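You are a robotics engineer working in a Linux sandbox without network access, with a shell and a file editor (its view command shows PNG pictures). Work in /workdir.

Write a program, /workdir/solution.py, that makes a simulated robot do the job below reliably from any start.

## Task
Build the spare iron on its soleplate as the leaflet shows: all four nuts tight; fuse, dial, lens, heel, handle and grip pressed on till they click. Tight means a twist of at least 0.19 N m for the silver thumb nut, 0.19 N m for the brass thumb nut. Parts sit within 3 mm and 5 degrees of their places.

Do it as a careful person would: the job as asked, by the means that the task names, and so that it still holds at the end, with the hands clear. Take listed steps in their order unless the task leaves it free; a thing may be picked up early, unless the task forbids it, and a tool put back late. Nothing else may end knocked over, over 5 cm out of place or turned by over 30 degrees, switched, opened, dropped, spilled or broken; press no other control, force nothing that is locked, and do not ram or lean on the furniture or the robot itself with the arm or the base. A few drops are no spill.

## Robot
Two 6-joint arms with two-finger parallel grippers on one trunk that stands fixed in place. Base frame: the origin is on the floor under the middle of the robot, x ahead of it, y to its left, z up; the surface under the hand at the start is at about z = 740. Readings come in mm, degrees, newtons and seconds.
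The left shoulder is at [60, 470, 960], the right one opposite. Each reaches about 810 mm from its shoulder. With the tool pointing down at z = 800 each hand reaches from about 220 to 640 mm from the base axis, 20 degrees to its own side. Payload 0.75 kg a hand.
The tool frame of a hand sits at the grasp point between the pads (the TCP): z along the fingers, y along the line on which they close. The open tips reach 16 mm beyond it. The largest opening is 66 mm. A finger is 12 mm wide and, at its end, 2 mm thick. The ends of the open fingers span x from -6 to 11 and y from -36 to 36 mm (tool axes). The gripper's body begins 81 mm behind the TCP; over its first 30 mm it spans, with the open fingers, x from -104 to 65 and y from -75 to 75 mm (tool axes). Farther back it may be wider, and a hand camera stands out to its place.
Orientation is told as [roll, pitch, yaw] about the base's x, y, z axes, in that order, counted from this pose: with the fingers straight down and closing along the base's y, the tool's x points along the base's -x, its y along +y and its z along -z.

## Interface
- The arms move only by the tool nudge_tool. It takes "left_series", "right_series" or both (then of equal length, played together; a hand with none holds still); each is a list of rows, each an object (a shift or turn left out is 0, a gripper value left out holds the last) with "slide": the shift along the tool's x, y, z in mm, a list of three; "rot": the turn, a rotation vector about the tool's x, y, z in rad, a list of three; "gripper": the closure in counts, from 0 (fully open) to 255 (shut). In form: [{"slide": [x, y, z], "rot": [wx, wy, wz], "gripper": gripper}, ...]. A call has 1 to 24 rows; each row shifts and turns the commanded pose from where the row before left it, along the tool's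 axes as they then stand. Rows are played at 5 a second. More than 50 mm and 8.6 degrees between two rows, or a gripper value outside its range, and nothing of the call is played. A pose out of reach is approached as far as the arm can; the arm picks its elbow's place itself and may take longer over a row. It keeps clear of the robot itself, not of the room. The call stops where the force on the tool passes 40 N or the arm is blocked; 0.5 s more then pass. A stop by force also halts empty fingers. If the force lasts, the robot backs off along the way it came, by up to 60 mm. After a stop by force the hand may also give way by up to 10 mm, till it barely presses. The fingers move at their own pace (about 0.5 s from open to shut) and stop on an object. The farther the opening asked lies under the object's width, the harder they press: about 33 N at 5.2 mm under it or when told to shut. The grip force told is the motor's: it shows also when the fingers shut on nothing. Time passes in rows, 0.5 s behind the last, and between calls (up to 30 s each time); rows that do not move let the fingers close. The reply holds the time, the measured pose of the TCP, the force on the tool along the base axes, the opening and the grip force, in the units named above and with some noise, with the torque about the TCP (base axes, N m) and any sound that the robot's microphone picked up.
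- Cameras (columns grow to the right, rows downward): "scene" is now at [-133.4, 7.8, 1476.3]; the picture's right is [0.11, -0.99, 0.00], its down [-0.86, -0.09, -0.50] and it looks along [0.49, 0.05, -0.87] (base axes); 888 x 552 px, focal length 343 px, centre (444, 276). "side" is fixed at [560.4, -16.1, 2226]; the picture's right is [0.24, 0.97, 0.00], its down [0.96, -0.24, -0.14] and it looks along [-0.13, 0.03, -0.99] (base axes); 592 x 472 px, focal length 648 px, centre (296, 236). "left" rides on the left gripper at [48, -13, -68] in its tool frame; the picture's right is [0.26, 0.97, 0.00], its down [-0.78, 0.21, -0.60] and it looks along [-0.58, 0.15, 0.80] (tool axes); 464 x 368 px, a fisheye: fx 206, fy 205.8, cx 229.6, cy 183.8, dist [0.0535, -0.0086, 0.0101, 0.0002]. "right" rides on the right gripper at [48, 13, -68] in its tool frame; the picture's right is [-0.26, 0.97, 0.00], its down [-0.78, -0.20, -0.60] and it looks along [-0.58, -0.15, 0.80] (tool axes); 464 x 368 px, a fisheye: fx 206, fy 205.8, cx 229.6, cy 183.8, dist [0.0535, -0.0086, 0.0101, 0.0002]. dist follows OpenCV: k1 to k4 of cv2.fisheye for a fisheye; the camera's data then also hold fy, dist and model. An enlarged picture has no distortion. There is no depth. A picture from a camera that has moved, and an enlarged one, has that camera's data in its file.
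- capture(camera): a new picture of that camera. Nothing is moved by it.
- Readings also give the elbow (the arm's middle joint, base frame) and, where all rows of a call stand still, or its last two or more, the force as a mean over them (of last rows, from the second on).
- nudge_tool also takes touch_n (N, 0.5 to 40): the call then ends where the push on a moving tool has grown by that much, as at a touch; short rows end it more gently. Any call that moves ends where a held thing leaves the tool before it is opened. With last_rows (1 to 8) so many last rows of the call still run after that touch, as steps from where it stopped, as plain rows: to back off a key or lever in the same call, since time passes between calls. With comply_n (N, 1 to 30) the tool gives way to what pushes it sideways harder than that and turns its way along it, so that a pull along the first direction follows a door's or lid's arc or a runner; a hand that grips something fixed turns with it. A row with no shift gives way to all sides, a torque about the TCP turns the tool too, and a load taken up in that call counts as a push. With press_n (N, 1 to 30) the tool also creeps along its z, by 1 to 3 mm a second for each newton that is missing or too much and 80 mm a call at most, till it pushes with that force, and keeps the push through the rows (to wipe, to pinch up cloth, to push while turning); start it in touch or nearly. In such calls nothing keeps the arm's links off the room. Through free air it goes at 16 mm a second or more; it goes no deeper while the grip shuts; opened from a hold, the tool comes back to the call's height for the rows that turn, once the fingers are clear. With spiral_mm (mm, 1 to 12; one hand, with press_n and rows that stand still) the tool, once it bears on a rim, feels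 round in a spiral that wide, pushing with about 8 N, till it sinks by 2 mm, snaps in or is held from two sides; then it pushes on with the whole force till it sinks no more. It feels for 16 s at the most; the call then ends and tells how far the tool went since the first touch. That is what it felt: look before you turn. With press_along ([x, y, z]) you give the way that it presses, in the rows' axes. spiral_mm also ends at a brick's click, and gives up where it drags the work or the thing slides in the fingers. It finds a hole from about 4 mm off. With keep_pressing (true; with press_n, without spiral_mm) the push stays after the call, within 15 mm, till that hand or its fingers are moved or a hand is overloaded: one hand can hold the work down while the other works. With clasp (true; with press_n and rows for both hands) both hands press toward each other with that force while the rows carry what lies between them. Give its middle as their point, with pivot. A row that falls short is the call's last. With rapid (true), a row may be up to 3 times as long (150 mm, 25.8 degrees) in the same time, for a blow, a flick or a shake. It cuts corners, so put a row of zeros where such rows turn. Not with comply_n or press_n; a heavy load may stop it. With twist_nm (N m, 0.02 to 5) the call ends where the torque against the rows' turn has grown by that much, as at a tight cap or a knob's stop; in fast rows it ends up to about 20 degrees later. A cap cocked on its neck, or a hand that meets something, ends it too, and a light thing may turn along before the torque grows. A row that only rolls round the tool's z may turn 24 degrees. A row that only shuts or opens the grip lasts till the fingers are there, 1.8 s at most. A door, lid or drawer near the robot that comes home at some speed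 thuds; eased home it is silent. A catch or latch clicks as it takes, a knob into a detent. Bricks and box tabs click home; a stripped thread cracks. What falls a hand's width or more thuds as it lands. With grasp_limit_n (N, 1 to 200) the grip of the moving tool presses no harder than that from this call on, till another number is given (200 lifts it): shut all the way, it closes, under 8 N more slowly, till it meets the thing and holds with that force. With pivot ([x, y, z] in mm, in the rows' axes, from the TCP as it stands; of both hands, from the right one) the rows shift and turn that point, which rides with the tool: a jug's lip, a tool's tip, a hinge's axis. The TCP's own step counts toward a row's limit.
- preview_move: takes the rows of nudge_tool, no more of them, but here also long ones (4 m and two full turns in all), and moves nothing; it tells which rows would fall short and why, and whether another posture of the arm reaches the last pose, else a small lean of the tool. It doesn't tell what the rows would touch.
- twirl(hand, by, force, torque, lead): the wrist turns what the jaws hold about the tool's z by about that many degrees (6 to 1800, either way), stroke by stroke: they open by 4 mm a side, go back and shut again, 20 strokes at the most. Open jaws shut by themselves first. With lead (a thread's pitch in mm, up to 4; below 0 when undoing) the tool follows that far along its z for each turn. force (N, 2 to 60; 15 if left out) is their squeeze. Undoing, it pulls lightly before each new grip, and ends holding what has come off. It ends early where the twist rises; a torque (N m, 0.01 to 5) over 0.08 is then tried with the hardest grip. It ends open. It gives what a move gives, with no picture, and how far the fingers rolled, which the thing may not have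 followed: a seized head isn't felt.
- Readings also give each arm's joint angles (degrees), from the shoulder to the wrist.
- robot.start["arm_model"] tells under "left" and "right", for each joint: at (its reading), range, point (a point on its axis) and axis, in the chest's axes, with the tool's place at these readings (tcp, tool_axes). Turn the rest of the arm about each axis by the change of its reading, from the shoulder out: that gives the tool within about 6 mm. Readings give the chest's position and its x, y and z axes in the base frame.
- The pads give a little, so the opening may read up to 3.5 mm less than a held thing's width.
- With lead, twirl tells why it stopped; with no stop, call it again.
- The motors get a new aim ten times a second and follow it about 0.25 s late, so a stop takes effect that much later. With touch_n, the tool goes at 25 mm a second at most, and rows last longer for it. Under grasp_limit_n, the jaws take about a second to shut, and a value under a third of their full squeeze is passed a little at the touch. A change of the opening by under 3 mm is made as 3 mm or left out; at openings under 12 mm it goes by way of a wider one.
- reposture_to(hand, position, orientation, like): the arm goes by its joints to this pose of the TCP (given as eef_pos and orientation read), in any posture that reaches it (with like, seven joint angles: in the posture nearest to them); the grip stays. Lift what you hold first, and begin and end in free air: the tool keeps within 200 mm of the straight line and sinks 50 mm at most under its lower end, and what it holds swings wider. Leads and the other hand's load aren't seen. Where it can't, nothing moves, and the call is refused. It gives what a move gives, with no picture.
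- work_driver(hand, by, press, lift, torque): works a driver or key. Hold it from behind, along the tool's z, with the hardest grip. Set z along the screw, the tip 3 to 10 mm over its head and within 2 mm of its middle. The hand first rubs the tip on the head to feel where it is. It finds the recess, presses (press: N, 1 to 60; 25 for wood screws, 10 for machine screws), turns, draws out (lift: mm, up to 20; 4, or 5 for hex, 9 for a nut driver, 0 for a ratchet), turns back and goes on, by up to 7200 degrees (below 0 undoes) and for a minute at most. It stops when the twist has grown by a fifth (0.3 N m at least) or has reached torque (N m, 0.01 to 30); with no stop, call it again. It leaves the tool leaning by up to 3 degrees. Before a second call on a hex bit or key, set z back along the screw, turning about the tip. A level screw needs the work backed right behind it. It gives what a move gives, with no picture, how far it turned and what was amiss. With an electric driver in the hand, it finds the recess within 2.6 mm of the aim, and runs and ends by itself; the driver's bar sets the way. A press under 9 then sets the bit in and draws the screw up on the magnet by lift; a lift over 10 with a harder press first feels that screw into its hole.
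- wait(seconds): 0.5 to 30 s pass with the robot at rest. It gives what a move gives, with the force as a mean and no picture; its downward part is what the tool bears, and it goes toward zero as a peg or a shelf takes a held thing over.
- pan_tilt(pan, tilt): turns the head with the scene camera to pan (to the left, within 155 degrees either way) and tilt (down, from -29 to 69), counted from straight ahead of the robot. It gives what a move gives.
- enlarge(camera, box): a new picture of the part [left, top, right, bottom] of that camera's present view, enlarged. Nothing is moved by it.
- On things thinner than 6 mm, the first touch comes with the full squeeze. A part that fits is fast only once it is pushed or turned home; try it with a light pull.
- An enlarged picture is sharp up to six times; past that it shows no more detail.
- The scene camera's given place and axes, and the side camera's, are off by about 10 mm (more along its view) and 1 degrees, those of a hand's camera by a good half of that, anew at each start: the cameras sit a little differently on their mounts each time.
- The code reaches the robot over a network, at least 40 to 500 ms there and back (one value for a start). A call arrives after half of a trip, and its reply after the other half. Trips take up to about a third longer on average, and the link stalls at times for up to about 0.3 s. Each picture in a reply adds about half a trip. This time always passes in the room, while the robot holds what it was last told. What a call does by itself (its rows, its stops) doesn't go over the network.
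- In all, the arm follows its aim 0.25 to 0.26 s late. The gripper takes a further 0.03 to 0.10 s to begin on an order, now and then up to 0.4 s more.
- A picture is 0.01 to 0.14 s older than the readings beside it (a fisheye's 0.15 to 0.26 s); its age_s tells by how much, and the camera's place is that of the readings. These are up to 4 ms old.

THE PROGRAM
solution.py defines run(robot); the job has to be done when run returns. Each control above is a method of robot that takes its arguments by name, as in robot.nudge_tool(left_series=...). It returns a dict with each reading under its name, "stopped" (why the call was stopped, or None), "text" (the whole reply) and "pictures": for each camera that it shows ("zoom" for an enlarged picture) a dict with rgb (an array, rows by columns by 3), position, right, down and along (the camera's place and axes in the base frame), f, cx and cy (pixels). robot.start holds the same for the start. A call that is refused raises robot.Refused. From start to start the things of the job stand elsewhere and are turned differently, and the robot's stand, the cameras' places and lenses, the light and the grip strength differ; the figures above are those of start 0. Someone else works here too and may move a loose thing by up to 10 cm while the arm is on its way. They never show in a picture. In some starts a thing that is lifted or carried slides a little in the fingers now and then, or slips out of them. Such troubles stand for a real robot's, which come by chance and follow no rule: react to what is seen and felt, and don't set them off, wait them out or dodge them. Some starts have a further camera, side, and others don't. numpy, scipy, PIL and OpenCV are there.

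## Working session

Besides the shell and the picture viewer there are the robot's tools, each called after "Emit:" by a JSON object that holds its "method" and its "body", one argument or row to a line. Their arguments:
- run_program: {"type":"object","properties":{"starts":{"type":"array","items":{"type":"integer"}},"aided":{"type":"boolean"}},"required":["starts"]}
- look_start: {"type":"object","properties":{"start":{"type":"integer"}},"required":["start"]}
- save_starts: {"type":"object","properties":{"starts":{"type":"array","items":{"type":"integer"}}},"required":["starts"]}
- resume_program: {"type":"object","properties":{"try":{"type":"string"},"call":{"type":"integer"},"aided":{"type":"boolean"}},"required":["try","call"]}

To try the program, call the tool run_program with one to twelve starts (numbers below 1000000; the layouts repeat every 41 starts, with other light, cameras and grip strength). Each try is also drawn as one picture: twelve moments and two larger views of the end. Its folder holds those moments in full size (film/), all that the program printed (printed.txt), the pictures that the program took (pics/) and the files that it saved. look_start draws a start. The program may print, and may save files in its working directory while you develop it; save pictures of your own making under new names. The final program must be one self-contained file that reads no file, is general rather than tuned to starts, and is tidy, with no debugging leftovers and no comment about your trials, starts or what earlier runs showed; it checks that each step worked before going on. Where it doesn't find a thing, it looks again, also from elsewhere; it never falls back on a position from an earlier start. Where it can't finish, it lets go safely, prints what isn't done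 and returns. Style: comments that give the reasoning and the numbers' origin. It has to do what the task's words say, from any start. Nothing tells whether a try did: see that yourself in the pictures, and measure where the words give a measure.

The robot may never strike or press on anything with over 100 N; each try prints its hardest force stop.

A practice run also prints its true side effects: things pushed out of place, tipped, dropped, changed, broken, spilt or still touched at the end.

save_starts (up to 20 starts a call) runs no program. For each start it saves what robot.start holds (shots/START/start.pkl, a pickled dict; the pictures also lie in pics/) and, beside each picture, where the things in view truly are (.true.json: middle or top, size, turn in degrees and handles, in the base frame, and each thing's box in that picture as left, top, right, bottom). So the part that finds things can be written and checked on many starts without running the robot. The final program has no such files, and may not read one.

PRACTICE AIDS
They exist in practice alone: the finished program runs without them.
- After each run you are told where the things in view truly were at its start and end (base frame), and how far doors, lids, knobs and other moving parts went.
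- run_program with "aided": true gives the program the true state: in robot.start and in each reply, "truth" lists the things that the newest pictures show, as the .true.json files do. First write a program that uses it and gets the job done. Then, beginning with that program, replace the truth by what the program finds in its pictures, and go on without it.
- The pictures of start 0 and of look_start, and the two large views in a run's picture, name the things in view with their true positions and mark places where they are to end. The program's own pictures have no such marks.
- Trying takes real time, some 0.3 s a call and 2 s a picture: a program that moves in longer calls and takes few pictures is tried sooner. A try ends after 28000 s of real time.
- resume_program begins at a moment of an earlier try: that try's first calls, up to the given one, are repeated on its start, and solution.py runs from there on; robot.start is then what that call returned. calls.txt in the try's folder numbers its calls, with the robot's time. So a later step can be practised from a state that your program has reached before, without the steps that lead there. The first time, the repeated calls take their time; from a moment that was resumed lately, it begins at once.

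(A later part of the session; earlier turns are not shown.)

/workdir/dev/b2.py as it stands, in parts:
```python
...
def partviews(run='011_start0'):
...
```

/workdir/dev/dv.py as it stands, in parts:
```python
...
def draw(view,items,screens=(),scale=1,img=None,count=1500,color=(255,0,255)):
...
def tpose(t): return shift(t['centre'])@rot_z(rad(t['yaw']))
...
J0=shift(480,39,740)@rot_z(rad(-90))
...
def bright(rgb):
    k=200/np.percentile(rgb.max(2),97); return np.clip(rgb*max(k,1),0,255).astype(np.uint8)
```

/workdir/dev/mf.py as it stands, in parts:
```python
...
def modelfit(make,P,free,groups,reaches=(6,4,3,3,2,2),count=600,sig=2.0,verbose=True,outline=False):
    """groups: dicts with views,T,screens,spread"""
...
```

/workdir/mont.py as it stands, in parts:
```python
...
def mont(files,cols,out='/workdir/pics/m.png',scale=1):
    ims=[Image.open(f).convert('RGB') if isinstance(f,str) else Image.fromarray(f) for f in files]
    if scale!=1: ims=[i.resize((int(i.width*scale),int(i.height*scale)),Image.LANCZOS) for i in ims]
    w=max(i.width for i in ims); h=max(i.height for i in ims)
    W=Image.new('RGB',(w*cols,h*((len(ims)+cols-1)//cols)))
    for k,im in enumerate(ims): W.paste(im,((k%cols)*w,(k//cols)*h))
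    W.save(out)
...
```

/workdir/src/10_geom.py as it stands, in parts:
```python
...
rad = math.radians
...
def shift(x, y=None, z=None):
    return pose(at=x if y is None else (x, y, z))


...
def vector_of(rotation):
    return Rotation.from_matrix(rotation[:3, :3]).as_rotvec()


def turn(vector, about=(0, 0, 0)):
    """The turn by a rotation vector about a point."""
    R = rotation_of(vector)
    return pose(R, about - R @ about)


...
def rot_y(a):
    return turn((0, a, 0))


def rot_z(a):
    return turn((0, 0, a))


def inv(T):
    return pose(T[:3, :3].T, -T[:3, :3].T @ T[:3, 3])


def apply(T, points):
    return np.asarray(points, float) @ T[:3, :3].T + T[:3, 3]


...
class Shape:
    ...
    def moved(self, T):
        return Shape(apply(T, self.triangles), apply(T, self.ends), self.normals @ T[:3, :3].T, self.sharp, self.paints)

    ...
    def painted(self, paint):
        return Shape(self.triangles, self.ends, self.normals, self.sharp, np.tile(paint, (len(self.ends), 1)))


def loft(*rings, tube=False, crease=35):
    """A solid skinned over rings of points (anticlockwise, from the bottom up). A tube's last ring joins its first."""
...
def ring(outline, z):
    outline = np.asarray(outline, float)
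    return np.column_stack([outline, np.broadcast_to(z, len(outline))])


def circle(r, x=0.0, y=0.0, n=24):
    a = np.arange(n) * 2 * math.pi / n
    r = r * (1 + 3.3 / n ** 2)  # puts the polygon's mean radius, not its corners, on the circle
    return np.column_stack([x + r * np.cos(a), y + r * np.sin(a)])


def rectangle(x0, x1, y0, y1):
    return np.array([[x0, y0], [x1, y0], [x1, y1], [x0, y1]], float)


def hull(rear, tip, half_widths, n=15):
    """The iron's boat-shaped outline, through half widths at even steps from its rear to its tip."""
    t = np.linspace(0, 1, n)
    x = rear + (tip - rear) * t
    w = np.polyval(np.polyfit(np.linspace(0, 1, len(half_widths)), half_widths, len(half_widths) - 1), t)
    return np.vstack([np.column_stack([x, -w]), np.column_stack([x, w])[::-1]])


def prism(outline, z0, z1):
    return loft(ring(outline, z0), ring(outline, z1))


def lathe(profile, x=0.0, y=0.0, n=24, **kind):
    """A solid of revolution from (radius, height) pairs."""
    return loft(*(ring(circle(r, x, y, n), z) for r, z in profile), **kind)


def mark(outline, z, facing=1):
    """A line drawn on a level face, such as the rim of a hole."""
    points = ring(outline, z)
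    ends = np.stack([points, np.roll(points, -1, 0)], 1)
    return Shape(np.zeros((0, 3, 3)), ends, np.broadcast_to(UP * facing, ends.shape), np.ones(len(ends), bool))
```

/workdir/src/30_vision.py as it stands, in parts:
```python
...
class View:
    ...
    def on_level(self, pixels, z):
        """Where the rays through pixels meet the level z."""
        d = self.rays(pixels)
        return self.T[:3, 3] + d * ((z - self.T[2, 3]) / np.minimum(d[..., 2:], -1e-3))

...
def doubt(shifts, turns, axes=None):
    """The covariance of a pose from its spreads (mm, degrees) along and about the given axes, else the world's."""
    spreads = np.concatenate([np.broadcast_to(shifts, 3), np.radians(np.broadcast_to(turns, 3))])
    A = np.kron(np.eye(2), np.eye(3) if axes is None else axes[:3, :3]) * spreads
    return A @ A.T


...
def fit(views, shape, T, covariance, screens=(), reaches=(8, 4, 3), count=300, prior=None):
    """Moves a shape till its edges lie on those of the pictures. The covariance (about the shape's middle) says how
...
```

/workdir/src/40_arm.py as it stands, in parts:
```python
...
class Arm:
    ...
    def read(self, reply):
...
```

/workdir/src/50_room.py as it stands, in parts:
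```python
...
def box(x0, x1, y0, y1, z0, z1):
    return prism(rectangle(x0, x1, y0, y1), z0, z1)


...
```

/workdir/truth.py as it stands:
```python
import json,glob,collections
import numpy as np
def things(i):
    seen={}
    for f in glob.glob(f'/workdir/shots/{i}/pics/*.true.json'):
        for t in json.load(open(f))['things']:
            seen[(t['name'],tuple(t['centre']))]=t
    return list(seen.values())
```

View /workdir/pics/n13.png

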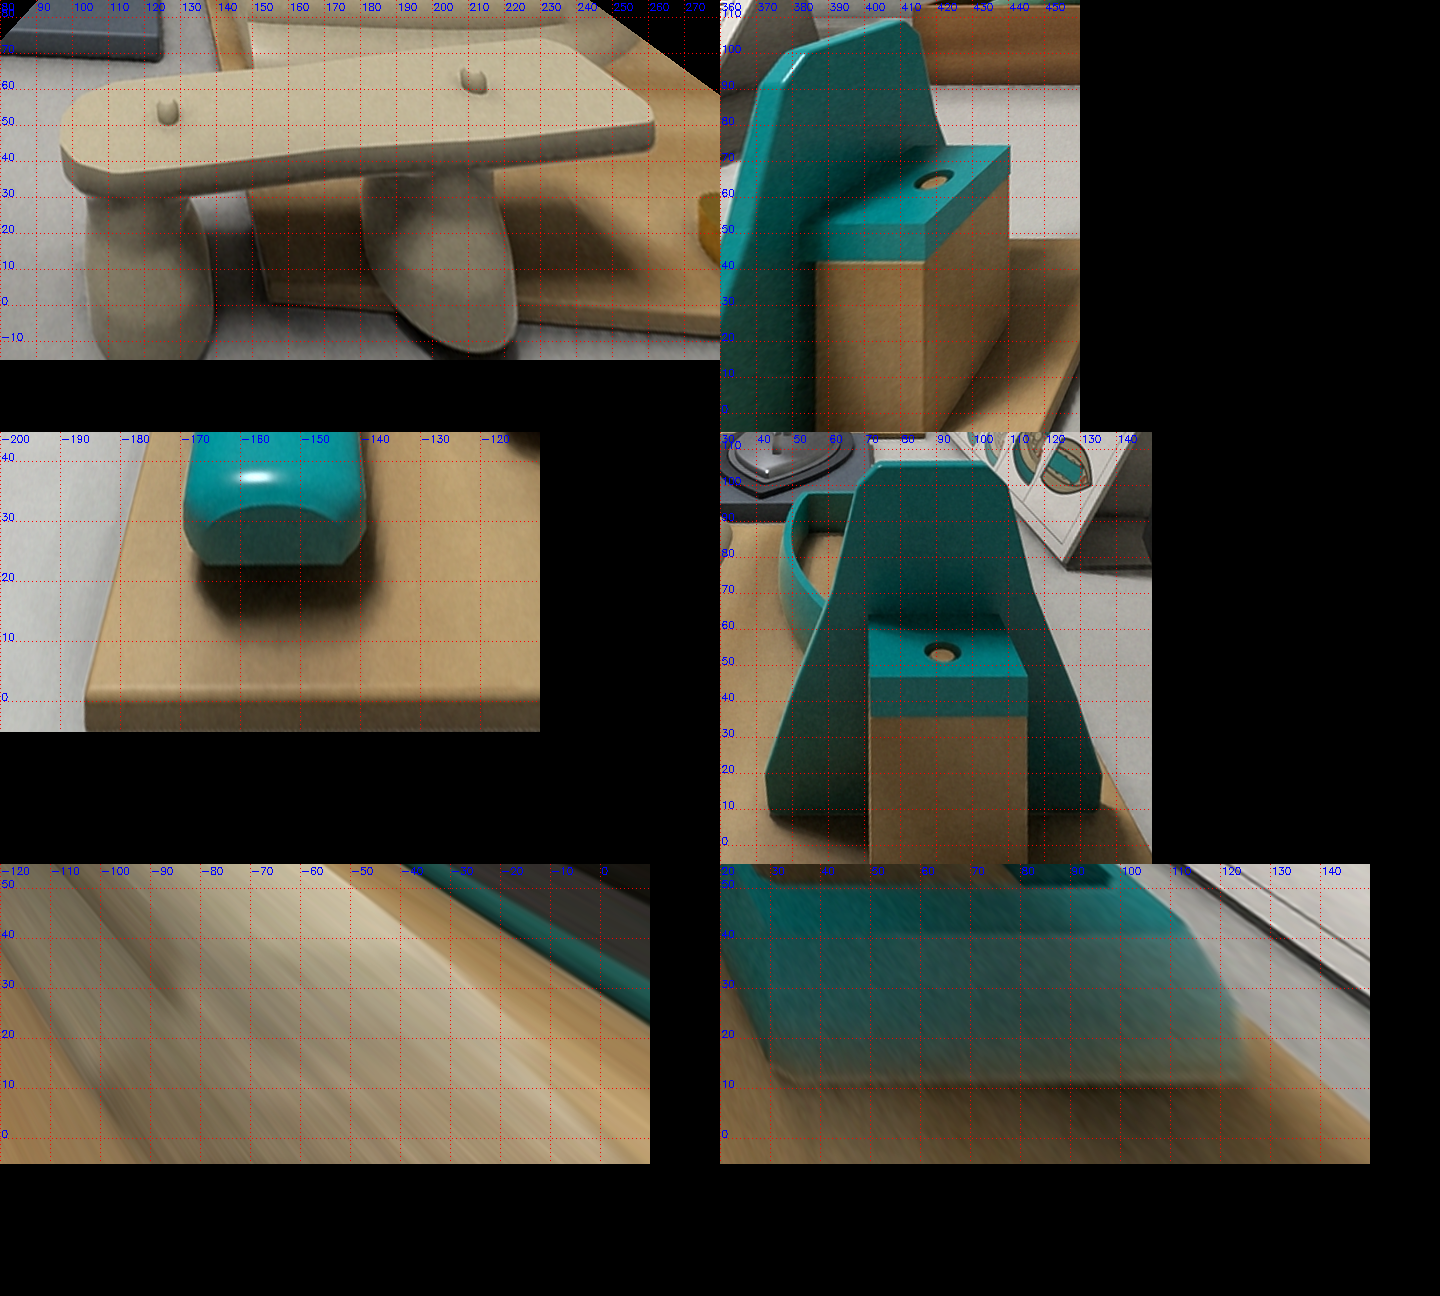

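```bash
cd /workdir/dev; export OMP_NUM_THREADS=1 OPENBLAS_NUM_THREADS=1; cat > b4.py <<'EOF'
from mf import *
from b2 import partviews
from truth import things
ANY=(0,0,9,0,255)
PROF=np.array([.922,1,.921,.615,.02])
def boat(r,t,w): return hull(r,t,PROF*w)
def sym(kn): kn=np.array(kn,float); return np.vstack([kn*[1,-1],kn[::-1]])
def G(P): return type('G',(),P)
def peg(r,z0,z1,x=0,y=0,c=1.0): return lathe([(r,z0),(r,z1-1.8*c),(r-c,z1)],x,y,10)
M={}
def holes(r,z,xs=(-50,30)): 
    s=mark(circle(r,xs[0],0,16),z)
    for x in xs[1:]: s=s+mark(circle(r,x,0,16),z)
    return s
def plate(P): g=G(P); return prism(hull(g.r,g.t,(g.a,g.b,g.c,g.d,g.e)),0,g.h)+holes(g.hr,g.h)
PL=dict(r=-67,t=70,a=26,b=28,c=26,d=17.5,e=.8,h=4,hr=4.5)
M['brown heating element']=plate,PL,(1.5,0,2); M['white insulating plate']=plate,PL,(1.5,0,2)
def press(P):
    g=G(P); o=rectangle(g.px-g.ox,g.px+g.ox,-g.oy,g.oy); i=rectangle(g.px-g.ix,g.px+g.ix,-g.iy,g.iy)
    return plate(P)+loft(ring(o,g.h),ring(o,g.H),ring(i,g.H),ring(i,g.h),tube=True)
M['black pressure plate']=press,dict(PL,h=9,H=14,px=-10,ox=16.5,oy=19.5,ix=13.5,iy=16.5),(1.5,0,7)
def cyl(P): g=G(P); return lathe([(g.r,0),(g.r,g.h)])+mark(circle(g.hr,n=16),g.h)
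M['white spacer']=cyl,dict(r=8,h=17,hr=3.4),(0,0,8.5); M['silver thumb nut']=cyl,dict(r=12.2,h=11,hr=4.1),(0,0,5.5); M['brass thumb nut']=cyl,dict(r=12.2,h=11,hr=3.2),(0,0,5.5)
def thermo(P): g=G(P); return box(-g.x,g.x,-g.y,g.y,0,g.h)+prism(circle(g.n,n=12),g.h,g.h+g.nh)+peg(g.r,g.h+g.nh,g.H)
M['blue thermostat']=thermo,dict(x=13,y=16,h=16,n=5.6,nh=2,r=3,H=41),(0,0,20.5)
def block(P):
    g=G(P); s=box(-g.x,g.x,-g.y,g.y,0,g.h)
    for y in(-1,1): s=s+peg(g.pr,g.h,g.H,0,y*g.py,.8)+mark(circle(g.hr,0,18*y,16),g.h)
    for y in(-1,0,1): s=s+prism(circle(g.sr,-g.sz,y*g.sy,12),g.x,g.x+g.sh).moved(rot_y(rad(90)))
    return s
M['white terminal block']=block,dict(x=8.5,y=24,h=14,H=20,pr=2,py=6,hr=2.9,sr=2.7,sz=7,sy=9,sh=.8),(.4,0,10)
def dial(P):
    g=G(P); s=lathe([(g.r,0),(g.r,g.h)],n=32)+mark(circle(2,g.m,0,10),g.h)
    for x,y in((0,g.m),(-g.m,1.4),(-g.m,-1.4),(0,-g.m),(2.9,-g.m),(-2.9,-g.m)): s=s+mark(circle(1.1,x,y*1,8),g.h)
    return s
M['heat dial']=dial,dict(r=19.6,h=12,m=11),(0,0,6)
def lens(P): g=G(P); return lathe([(g.r,0),(g.r,g.a),(g.b,g.c),(g.d,g.h)],n=20,crease=50)
M['orange lamp lens']=lens,dict(r=7,a=9,b=6,c=11.7,d=3.5,h=13),(0,0,6.5)
def skirt(P):
    g=G(P); return loft(ring(boat(g.r0,g.t0,g.w0),0),ring(boat(g.r1,g.t1,g.w1),12.5),ring(boat(g.r2,g.t2,g.w2),g.h),ring(boat(g.r3,g.t3,g.w3),g.h),ring(boat(g.r4,g.t4,g.w4),0),tube=True)
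M['teal skirt']=skirt,dict(r0=-102.5,t0=101.5,w0=53,r1=-102,t1=100,w1=52.5,r2=-100.5,t2=97,w2=50,r3=-96.5,t3=88,w3=46,r4=-96.5,t4=91,w4=47.5,h=25),(-.5,0,12.5)
def hood(P):
    g=G(P); R=hull(g.r,g.t,(g.a,g.b,g.c,g.d,g.e,g.f))
    return (loft(ring(boat(g.r0,g.t0,g.w0),0),ring(boat(g.r1,g.t1,g.w1),8),ring(boat(g.r2,g.t2,g.w2),g.z2),ring(boat(g.r+.1,g.t-.1,g.w3),g.z3),crease=50)+prism(R,g.z3,g.h)
      +holes(g.hr,g.h)+mark(circle(g.mr,-10,0,16),g.h)+peg(g.pr,g.h,g.ph,g.px)+peg(g.nr,g.h,g.nh,g.nx,c=.8))
M['cream hood']=hood,dict(r0=-101,t0=95,w0=49.5,r1=-100.5,t1=91,w1=46,r2=-100,t2=87,w2=38,z2=14,w3=26,z3=17,r=-99,t=84,a=25.7,b=26,c=26,d=24.5,e=17,f=.7,h=30,hr=3.6,mr=4.8,px=-88,pr=3.5,ph=38,nx=62,nr=2.3,nh=36),(-3,0,19)
def bar(g,i=0): return sym([(g.r+i,g.wa-6-i),(g.r+2+i,g.wa-2-i),(g.r+7+i/2,g.wa-i),(-60,g.wb-i),(g.xc,g.wc-i),(10,g.wd-i),(g.t-16,g.we-i),(g.t-10-i*.4,(g.we-i)*.91),(g.t-4.5-i*.7,(g.we-i)*.69),(g.t-1-i,(g.we-i)*.35),(g.t-i,.5)])
BAR=dict(r=-104,t=52,wa=17.4,wb=17.4,wc=15.7,xc=-25,wd=16.5,we=16.3)
def handle(P):
    g=G(P); leg=[(g.l0,0),(g.l1,g.z1),(g.l2,g.z2),(g.l3,g.z3),(g.l4,g.b)]
    return prism(bar(g),g.b,g.h)+lathe(leg,-50,0,16,crease=50)+lathe(leg,30,0,16,crease=50)+peg(g.pr,g.h,g.ph,g.p0,c=.8)+peg(g.pr,g.h,g.ph,g.p1,c=.8)
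M['handle']=handle,dict(BAR,l0=16.5,l1=16.5,z1=13,l2=15,z2=20,l3=13,z3=28,l4=14,b=41,h=49,pr=2.6,ph=55,p0=-60,p1=24),None
def grip(P):
    g=G(P); return loft(ring(bar(g),0),ring(bar(g,.2),g.z1),ring(bar(g,g.i2),g.z2),ring(bar(g,g.i3),g.h),crease=55)
M['grip']=grip,dict(BAR,z1=4,i2=3.5,z2=8.5,i3=10,h=11),None
def heel(P):
    g=G(P); o=sym([(g.z0,g.w0),(g.z1,g.w1),(g.z2,g.w2),(g.z3,g.w3),(g.z4,g.w4)])
    return prism(o,-g.x1,-g.x0).moved(rot_y(rad(-90)))+box(g.x1,g.x2,-g.y,g.y,0,g.h)+mark(circle(g.hr,n=16),g.h)
M['heel']=heel,dict(z0=-47,w0=45.5,z1=-36,w1=46.5,z2=14.5,w2=25,z3=43.5,w3=21,z4=50.6,w4=15,x0=-28,x1=-20,x2=11,y=18,h=9,hr=4.2),None
START=dict(handle=shift(200,-181.3,8.3)@rot_z(rad(184))@rot_y(rad(6.5))@shift(50,0,0),grip=shift(-350,-155,17),heel=shift(419.2,89.5,55.4))
FIX={'handle':(), 'grip':('r',),'heel':('h',),'teal skirt':('r0',)}
if __name__=='__main__':
    V=partviews(); ims=[]
    try: R=pickle.load(open('parts.pkl','rb'))
    except: R={}
    for name in M:
        if len(sys.argv)>2 and not any(a in name for a in sys.argv[2:]): continue
        mk0,P,c=M[name]; mk=lambda Q:mk0(Q).painted(ANY)
        views=[v['zoom'] for v in V if v['name']==name][:4]
        if c is None: T=START[name]
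        else:
            aim=np.mean([v.on_level(v.size/2,10) for v in views],0)
            t=min((t for t in things(0) if t['name']==name),key=lambda t:np.linalg.norm(apply(inv(J0),t['centre'])-aim))
            T=inv(J0)@tpose(t)@rot_y(rad(-t['tilt']))@shift(-np.array(c,float))
        S=mk(P)
        f=fit(views,S,T,doubt(2,(1,1,1) if name not in('handle','black pressure plate') else 4),views[0].screens*0,reaches=(16,10,6,4),count=400)
        groups=[dict(views=[v],T=f.T.copy(),spread=(.35,.35,.35,.002,.002,.002)) for v in views]
        print('==',name,'centre',apply(f.T,S.middle),'origin',f.T[:3,3],np.degrees(vector_of(f.T)))
        free=[k for k in P if k not in FIX.get(name,())]
        for it in range(2):
            g=[dict(views=views,T=f.T.copy(),spread=(2,2,2,.03,.03,.03))]
            Q=modelfit(mk,P if it==0 else Q,free,g,reaches=(6,4,3,2),count=500,sig=1.5,verbose=False); f.T=g[0]['T']
        groups=[dict(views=[v],T=f.T.copy(),spread=(.3,.3,.3,.002,.002,.002)) for v in views]
        Q=modelfit(mk,Q,free,groups,reaches=(3,2,2),count=500,sig=1.0)
        print('origin',f.T[:3,3],np.degrees(vector_of(f.T)))
        R[name]=Q,[(g['views'][0].T,g['T']) for g in groups]
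        for g in groups:
            v=g['views'][0]; ims.append(draw(v,[(mk(Q),g['T'])],v.screens,img=bright(v.rgb).copy(),count=500,color=(255,0,255)))
    pickle.dump(R,open('parts.pkl','wb'))
    mont(ims,4,'/workdir/pics/'+sys.argv[1],0.9 if len(ims)>16 else 1)
EOF
python3 b4.py n14.png hood skirt handle grip heel
```

```text
== teal skirt centre [268.7   79.77  20.44] origin [269.15  79.81   7.94] [0.17 0.22 0.1 ]
support [0.67 0.82 0.67 0.65]
t0=98.48(0.53) w0=51.99(0.21) r1=-102.08(0.46) t1=99.48(0.33) w1=51.62(0.29) r2=-100.66(0.18) t2=94.91(0.23) w2=50.45(0.11) r3=-96.71(0.18) t3=88.07(0.25) w3=46.42(0.11) r4=-96.43(0.45) t4=88.80(0.38) w4=46.62(0.16) h=24.87(0.16)
origin [269.35  79.75   8.15] [-0.02  0.14  0.07]
== cream hood centre [264.76 -56.09  26.33] origin [267.77 -56.12   7.33] [-0.06 -0.03 -0.13]
support [0.46 0.58 0.51 0.66]
r0=-100.70(0.27) t0=95.70(0.32) w0=49.96(0.13) r1=-99.29(0.54) t1=90.40(0.95) w1=45.17(0.56) r2=-99.81(0.43) t2=86.98(0.97) w2=37.08(0.96) z2=12.62(0.73) w3=26.06(1.00) z3=13.13(0.27) r=-99.69(0.25) t=82.91(0.58) a=25.02(0.38) b=25.97(0.16) c=25.79(0.15) d=24.07(0.14) e=17.21(0.20) f=0.52(0.46) h=28.90(0.16) hr=3.54(0.19) mr=4.64(0.24) px=-85.17(0.29) pr=4.00(0.19) ph=37.88(0.41) nx=62.41(0.45) nr=2.48(0.33) nh=35.54(0.89)
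origin [267.73 -56.24   8.29] [-0.2  -0.01 -0.04]
== handle centre [ 172.78 -182.43   35.85] origin [ 149.83 -183.25    5.78] [   9.2     2.75 -175.7 ]
support [0.53 0.5  0.61 0.72]
r=-103.04(0.18) t=49.38(0.31) wa=16.83(0.13) wb=17.26(0.12) wc=15.34(0.14) xc=-24.19(0.96) wd=16.20(0.17) we=16.03(0.24) l0=18.60(0.19) l1=18.40(0.29) z1=12.69(0.91) l2=15.96(0.50) z2=20.29(0.97) l3=14.51(0.44) z3=27.78(0.97) l4=15.68(0.56) b=42.39(0.22) h=50.01(0.18) pr=1.58(0.46) ph=54.86(0.89) p0=-59.89(0.62) p1=23.58(0.58)
origin [ 150.72 -182.98    4.97] [   8.85    3.14 -175.64]
== grip centre [-373.03 -155.08   22.1 ] origin [-347.01 -154.87   16.73] [ 3.13 -0.26 -0.19]
support [0.62 0.77 0.73 0.76]
t=50.47(0.24) wa=17.08(0.09) wb=17.52(0.08) wc=15.39(0.08) xc=-22.29(0.86) wd=16.34(0.09) we=16.39(0.10) z1=5.56(0.27) i2=3.70(0.47) z2=10.12(0.55) i3=10.00(1.00) h=11.00(1.00)
origin [-346.37 -154.87   15.84] [ 1.85 -0.11 -0.18]
== heel centre [411.31  89.21  58.19] origin [419.82  89.14  56.43] [-0.21 -0.27 -0.42]
support [0.31 0.56 0.53 0.54]
z0=-47.54(0.28) w0=45.08(0.30) z1=-35.16(0.62) w1=46.69(0.23) z2=15.45(0.82) w2=27.31(0.28) z3=43.26(0.44) w3=20.84(0.20) z4=49.54(0.12) w4=14.72(0.20) x0=-25.98(0.15) x1=-19.94(0.14) x2=10.91(0.15) y=17.93(0.07) hr=4.48(0.12)
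origin [419.18  89.36  56.2 ] [ 0.07  0.21 -0.02]
```

View /workdir/pics/n14.png

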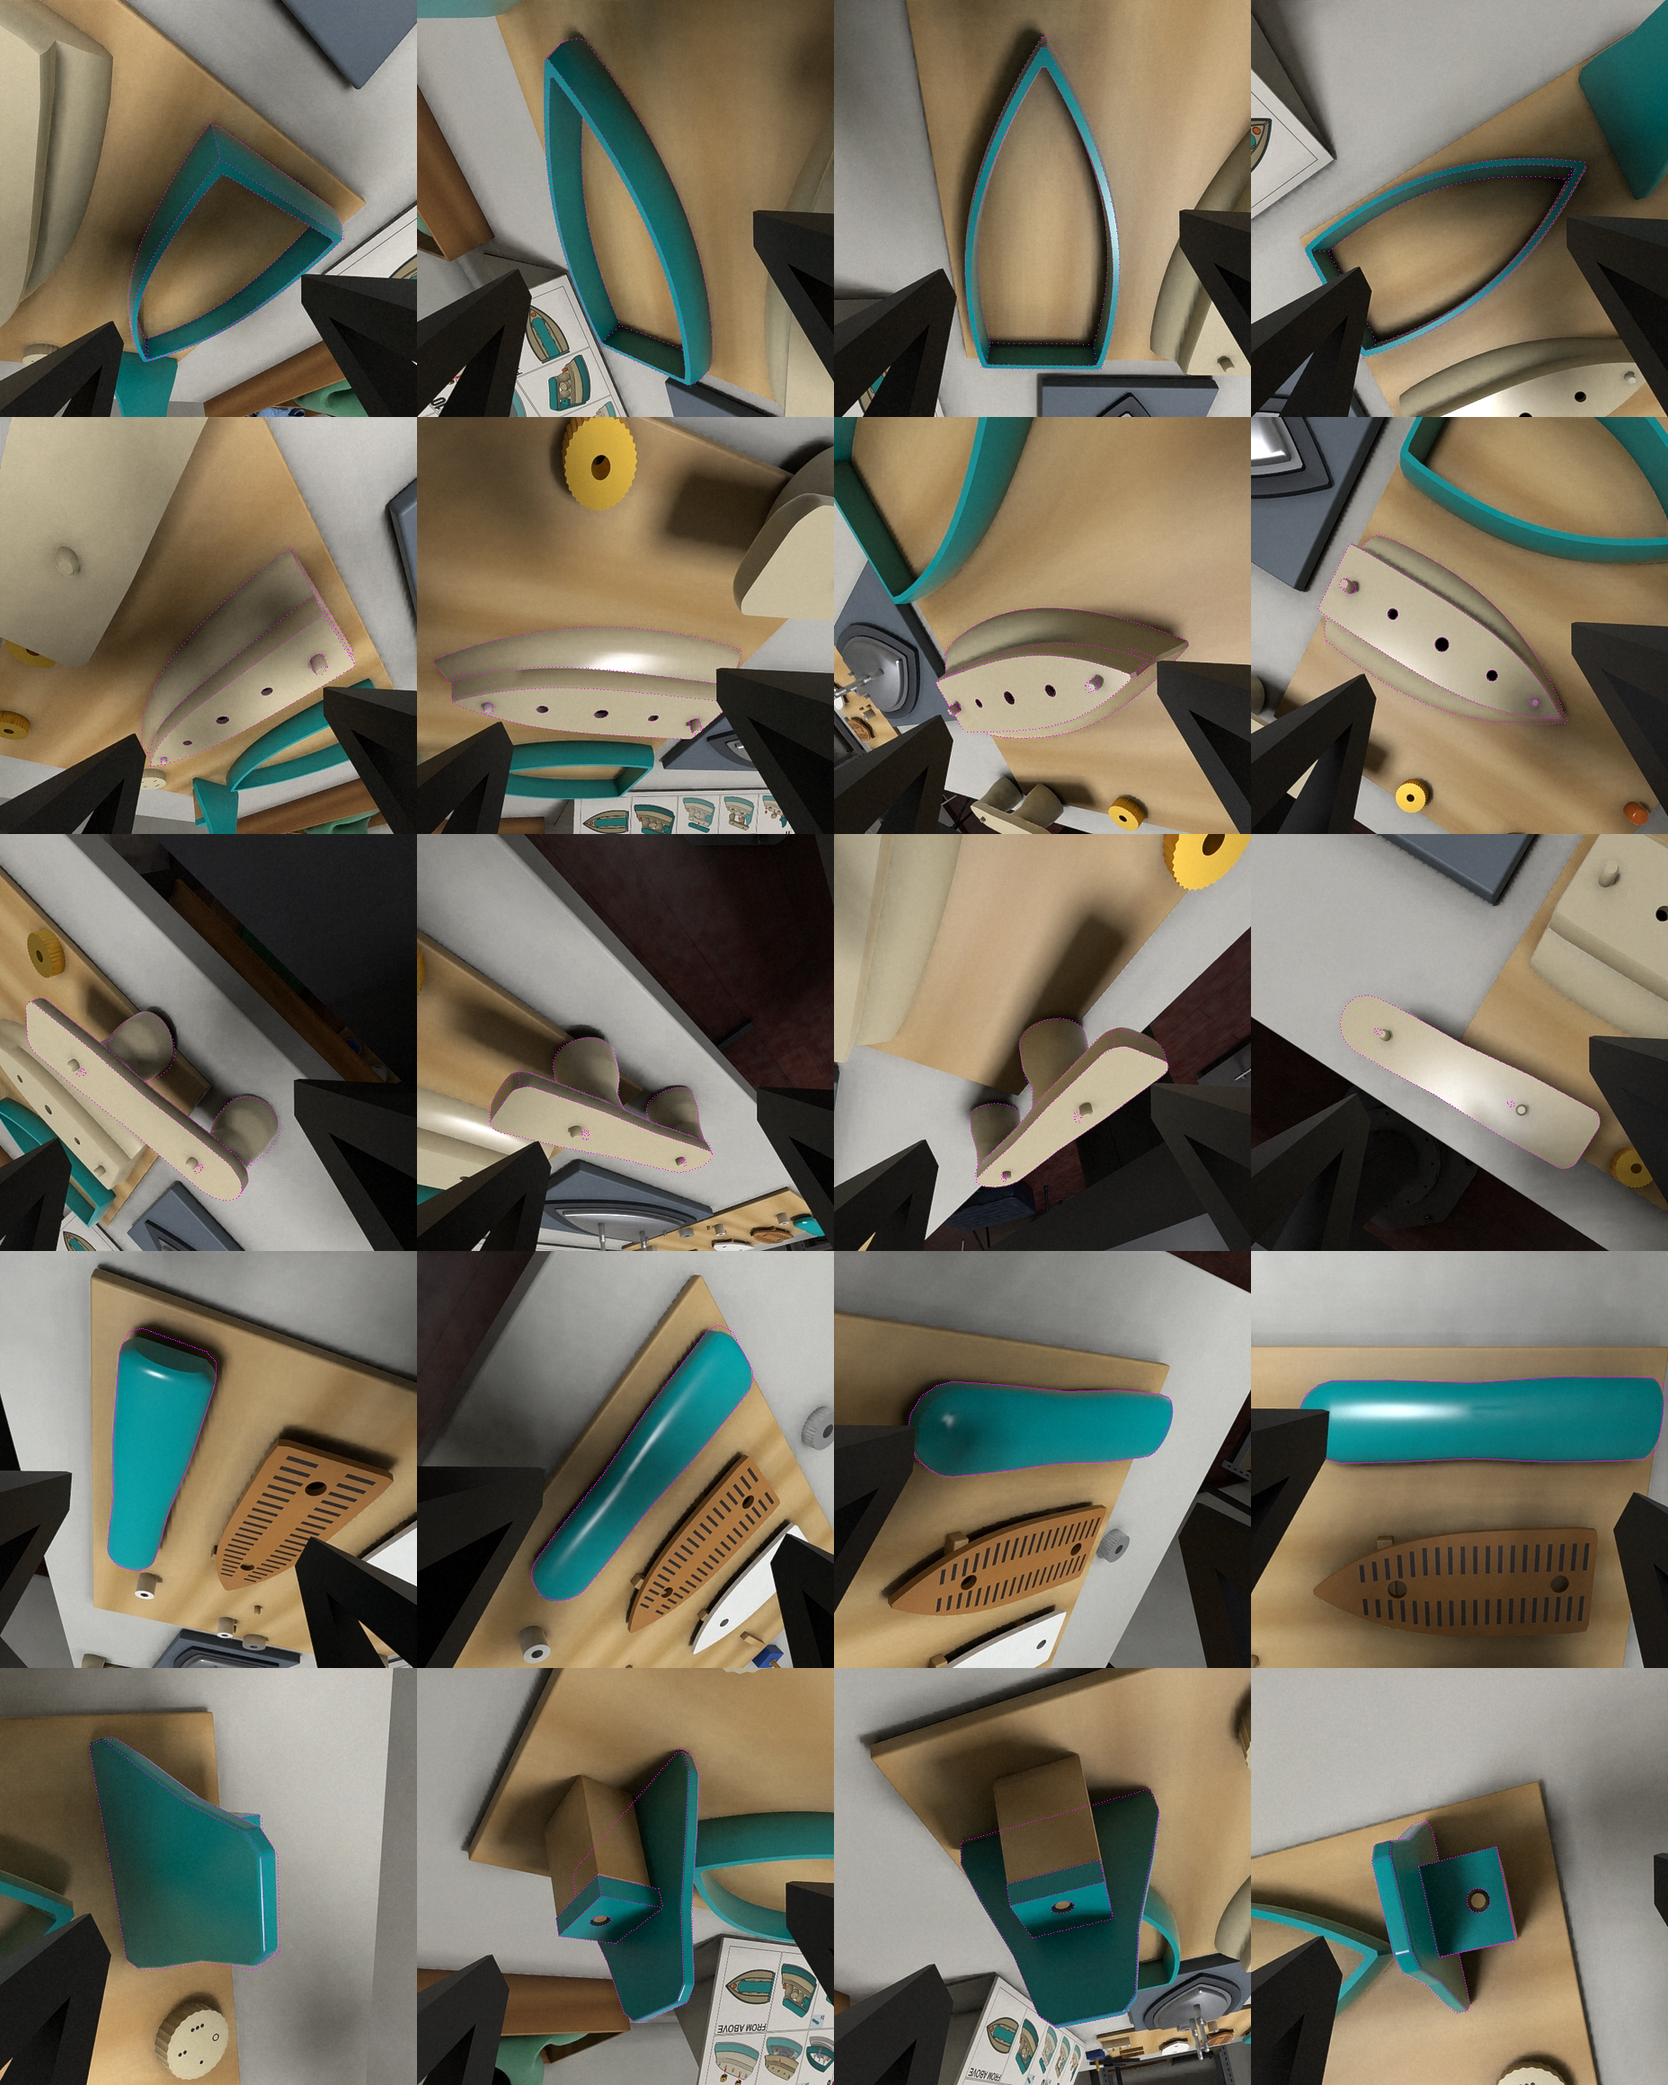

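```bash
cd /workdir/dev; export OMP_NUM_THREADS=1 OPENBLAS_NUM_THREADS=1; python3 - <<'EOF'
s=open('b4.py').read()
s=s.replace("dict(BAR,l0=16.5,l1=16.5,z1=13,l2=15,z2=20,l3=13,z3=28,l4=14,b=41,h=49,pr=2.6,ph=55,p0=-60,p1=24)","dict(BAR,l0=18.5,l1=18.4,z1=13,l2=16,z2=20,l3=14.5,z3=28,l4=15.6,b=42.4,h=50,pr=2.5,ph=56,p0=-65,p1=21)")
s=s.replace("BAR=dict(r=-104,t=52,wa=17.4,wb=17.4,wc=15.7,xc=-25,wd=16.5,we=16.3)","BAR=dict(r=-103,t=49.5,wa=17,wb=17.4,wc=15.4,xc=-24,wd=16.3,we=16.2)")
s=s.replace("handle=shift(200,-181.3,8.3)@rot_z(rad(184))@rot_y(rad(6.5))@shift(50,0,0),grip=shift(-350,-155,17)","handle=shift(150.7,-183,5)@turn(np.radians([8.85,3.14,-175.64])),grip=shift(-345,-155,16)")
s=s.replace("dict(BAR,z1=4,i2=3.5,z2=8.5,i3=10,h=11)","dict(BAR,z1=5.5,i2=3.7,z2=10,i3=10,h=12)")
s=s.replace("mk0(Q).painted(ANY)","mk0(Q).painted((-1.35,0,.5,0,255) if name in('grip','heel') else ANY)").replace("x0=-28","x0=-27.5").replace("heel=shift(419.2,89.5,55.4)","heel=shift(419.2,89.4,56.2)")
s=s.replace("'grip':('r',)","'grip':('t',)").replace("mont(ims,4,'/workdir/pics/'+sys.argv[1],0.9 if len(ims)>16 else 1)","mont(ims[1::2],6,'/workdir/pics/'+sys.argv[1],0.65)")
open('b4.py','w').write(s)
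EOF
python3 b4.py n15.png element insul pressure spacer nut thermo block dial lens handle grip | grep -v '^origin'
```

```text
== brown heating element centre [-359.18  -78.09   18.06] origin [-360.68  -78.06   16.06] [1.61 0.02 0.85]
support [0.46 0.37 0.27 0.22]
r=-66.94(0.13) t=70.74(0.66) a=27.89(0.22) b=28.25(0.08) c=26.73(0.11) d=17.72(0.24) e=1.67(0.49) h=4.03(0.10) hr=4.59(0.09)
== white insulating plate centre [-359.39    9.53   18.51] origin [-360.88    9.58   16.5 ] [ 1.1  -0.34 -0.47]
support [0.82 0.83 0.83 0.81]
r=-66.99(0.11) t=69.80(0.25) a=27.97(0.16) b=28.34(0.06) c=27.22(0.06) d=20.31(0.08) e=1.20(0.22) h=4.04(0.08) hr=4.62(0.06)
== black pressure plate centre [-428.01  136.17   17.88] origin [-428.41  136.38   10.73] [ -4.75  -7.68 -47.07]
support [0.62 0.61 0.59 0.4 ]
r=-67.22(0.18) t=69.69(0.23) a=27.61(0.28) b=28.21(0.09) c=27.15(0.08) d=20.27(0.09) e=1.26(0.17) h=7.95(0.10) hr=4.58(0.12) H=13.45(0.13) px=-9.82(0.16) ox=16.59(0.12) oy=19.21(0.11) ix=13.46(0.15) iy=16.72(0.11)
== white spacer centre [-258.82 -138.04   16.1 ] origin [-258.85 -138.      7.6 ] [  0.2    0.3  -41.79]
support [0.74 0.68 0.77 0.83]
r=7.99(0.02) h=17.11(0.08) hr=3.52(0.03)
== silver thumb nut centre [-480.66  -52.98    5.99] origin [-480.63  -52.98    0.49] [  0.11  -0.4  -12.22]
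support [0.48 0.58 0.27 0.37]
r=12.37(0.03) h=11.27(0.07) hr=4.31(0.04)
== brass thumb nut centre [ 387.31 -163.14   13.67] origin [ 387.29 -163.17    8.17] [  0.05   0.49 121.24]
support [0.38 0.47 0.52 0.39]
r=12.33(0.03) h=11.05(0.10) hr=3.31(0.03)
== blue thermostat centre [-314.68  169.48   20.81] origin [-314.45  169.84    0.32] [   1.1     1.33 -167.03]
support [0.25 0.38 0.45 0.18]
x=12.76(0.05) y=16.16(0.06) h=15.71(0.11) n=5.39(0.08) nh=2.14(0.12) r=2.97(0.04) H=40.78(0.18)
== white terminal block centre [-195.22  118.14   18.01] origin [-195.38  118.14    8.  ] [-0.13 -1.36 -6.28]
support [0.68 0.64 0.67 0.78]
x=9.02(0.03) y=23.98(0.05) h=13.96(0.08) H=19.56(0.16) pr=1.98(0.04) py=6.00(0.05) hr=3.00(0.05) sr=2.77(0.08) sz=6.91(0.17) sy=9.01(0.13) sh=0.58(0.17)
== heat dial centre [419.2  -10.19  14.27] origin [419.13 -10.19   8.27] [-0.06  0.61  0.11]
support [0.42 0.43 0.41 0.36]
r=19.70(0.03) h=12.13(0.08) m=10.76(0.07)
== orange lamp lens centre [442.15 -85.91  14.14] origin [442.16 -85.89   7.64] [  0.2   -0.11 -43.8 ]
support [0.26 0.36 0.69 0.66]
r=6.97(0.04) a=7.80(0.44) b=5.52(0.18) c=11.99(0.21) d=3.50(1.00) h=13.00(1.00)
== handle centre [ 174.5  -182.24   35.45] origin [ 150.74 -183.03    4.89] [   8.88    3.06 -175.65]
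support [0.55 0.51 0.65 0.73]
r=-103.24(0.18) t=49.20(0.31) wa=16.84(0.13) wb=17.25(0.13) wc=15.32(0.14) xc=-23.47(0.96) wd=16.23(0.17) we=16.02(0.24) l0=18.72(0.18) l1=18.20(0.36) z1=13.12(0.95) l2=16.17(0.53) z2=20.01(0.98) l3=14.52(0.43) z3=27.84(0.96) l4=15.55(0.59) b=42.66(0.21) h=50.28(0.18) pr=2.91(0.14) ph=55.21(0.38) p0=-66.11(0.26) p1=18.94(0.34)
== grip centre [-372.01 -155.05   22.01] origin [-345.27 -154.93   15.96] [ 1.87  0.12 -0.15]
support [0.68 0.74 0.62 0.74]
r=-102.99(0.23) wa=17.19(0.09) wb=17.47(0.08) wc=15.38(0.09) xc=-22.59(0.87) wd=16.38(0.09) we=16.39(0.10) z1=5.17(0.23) i2=3.90(0.63) z2=10.00(0.58) i3=10.00(1.00) h=12.00(1.00)
```

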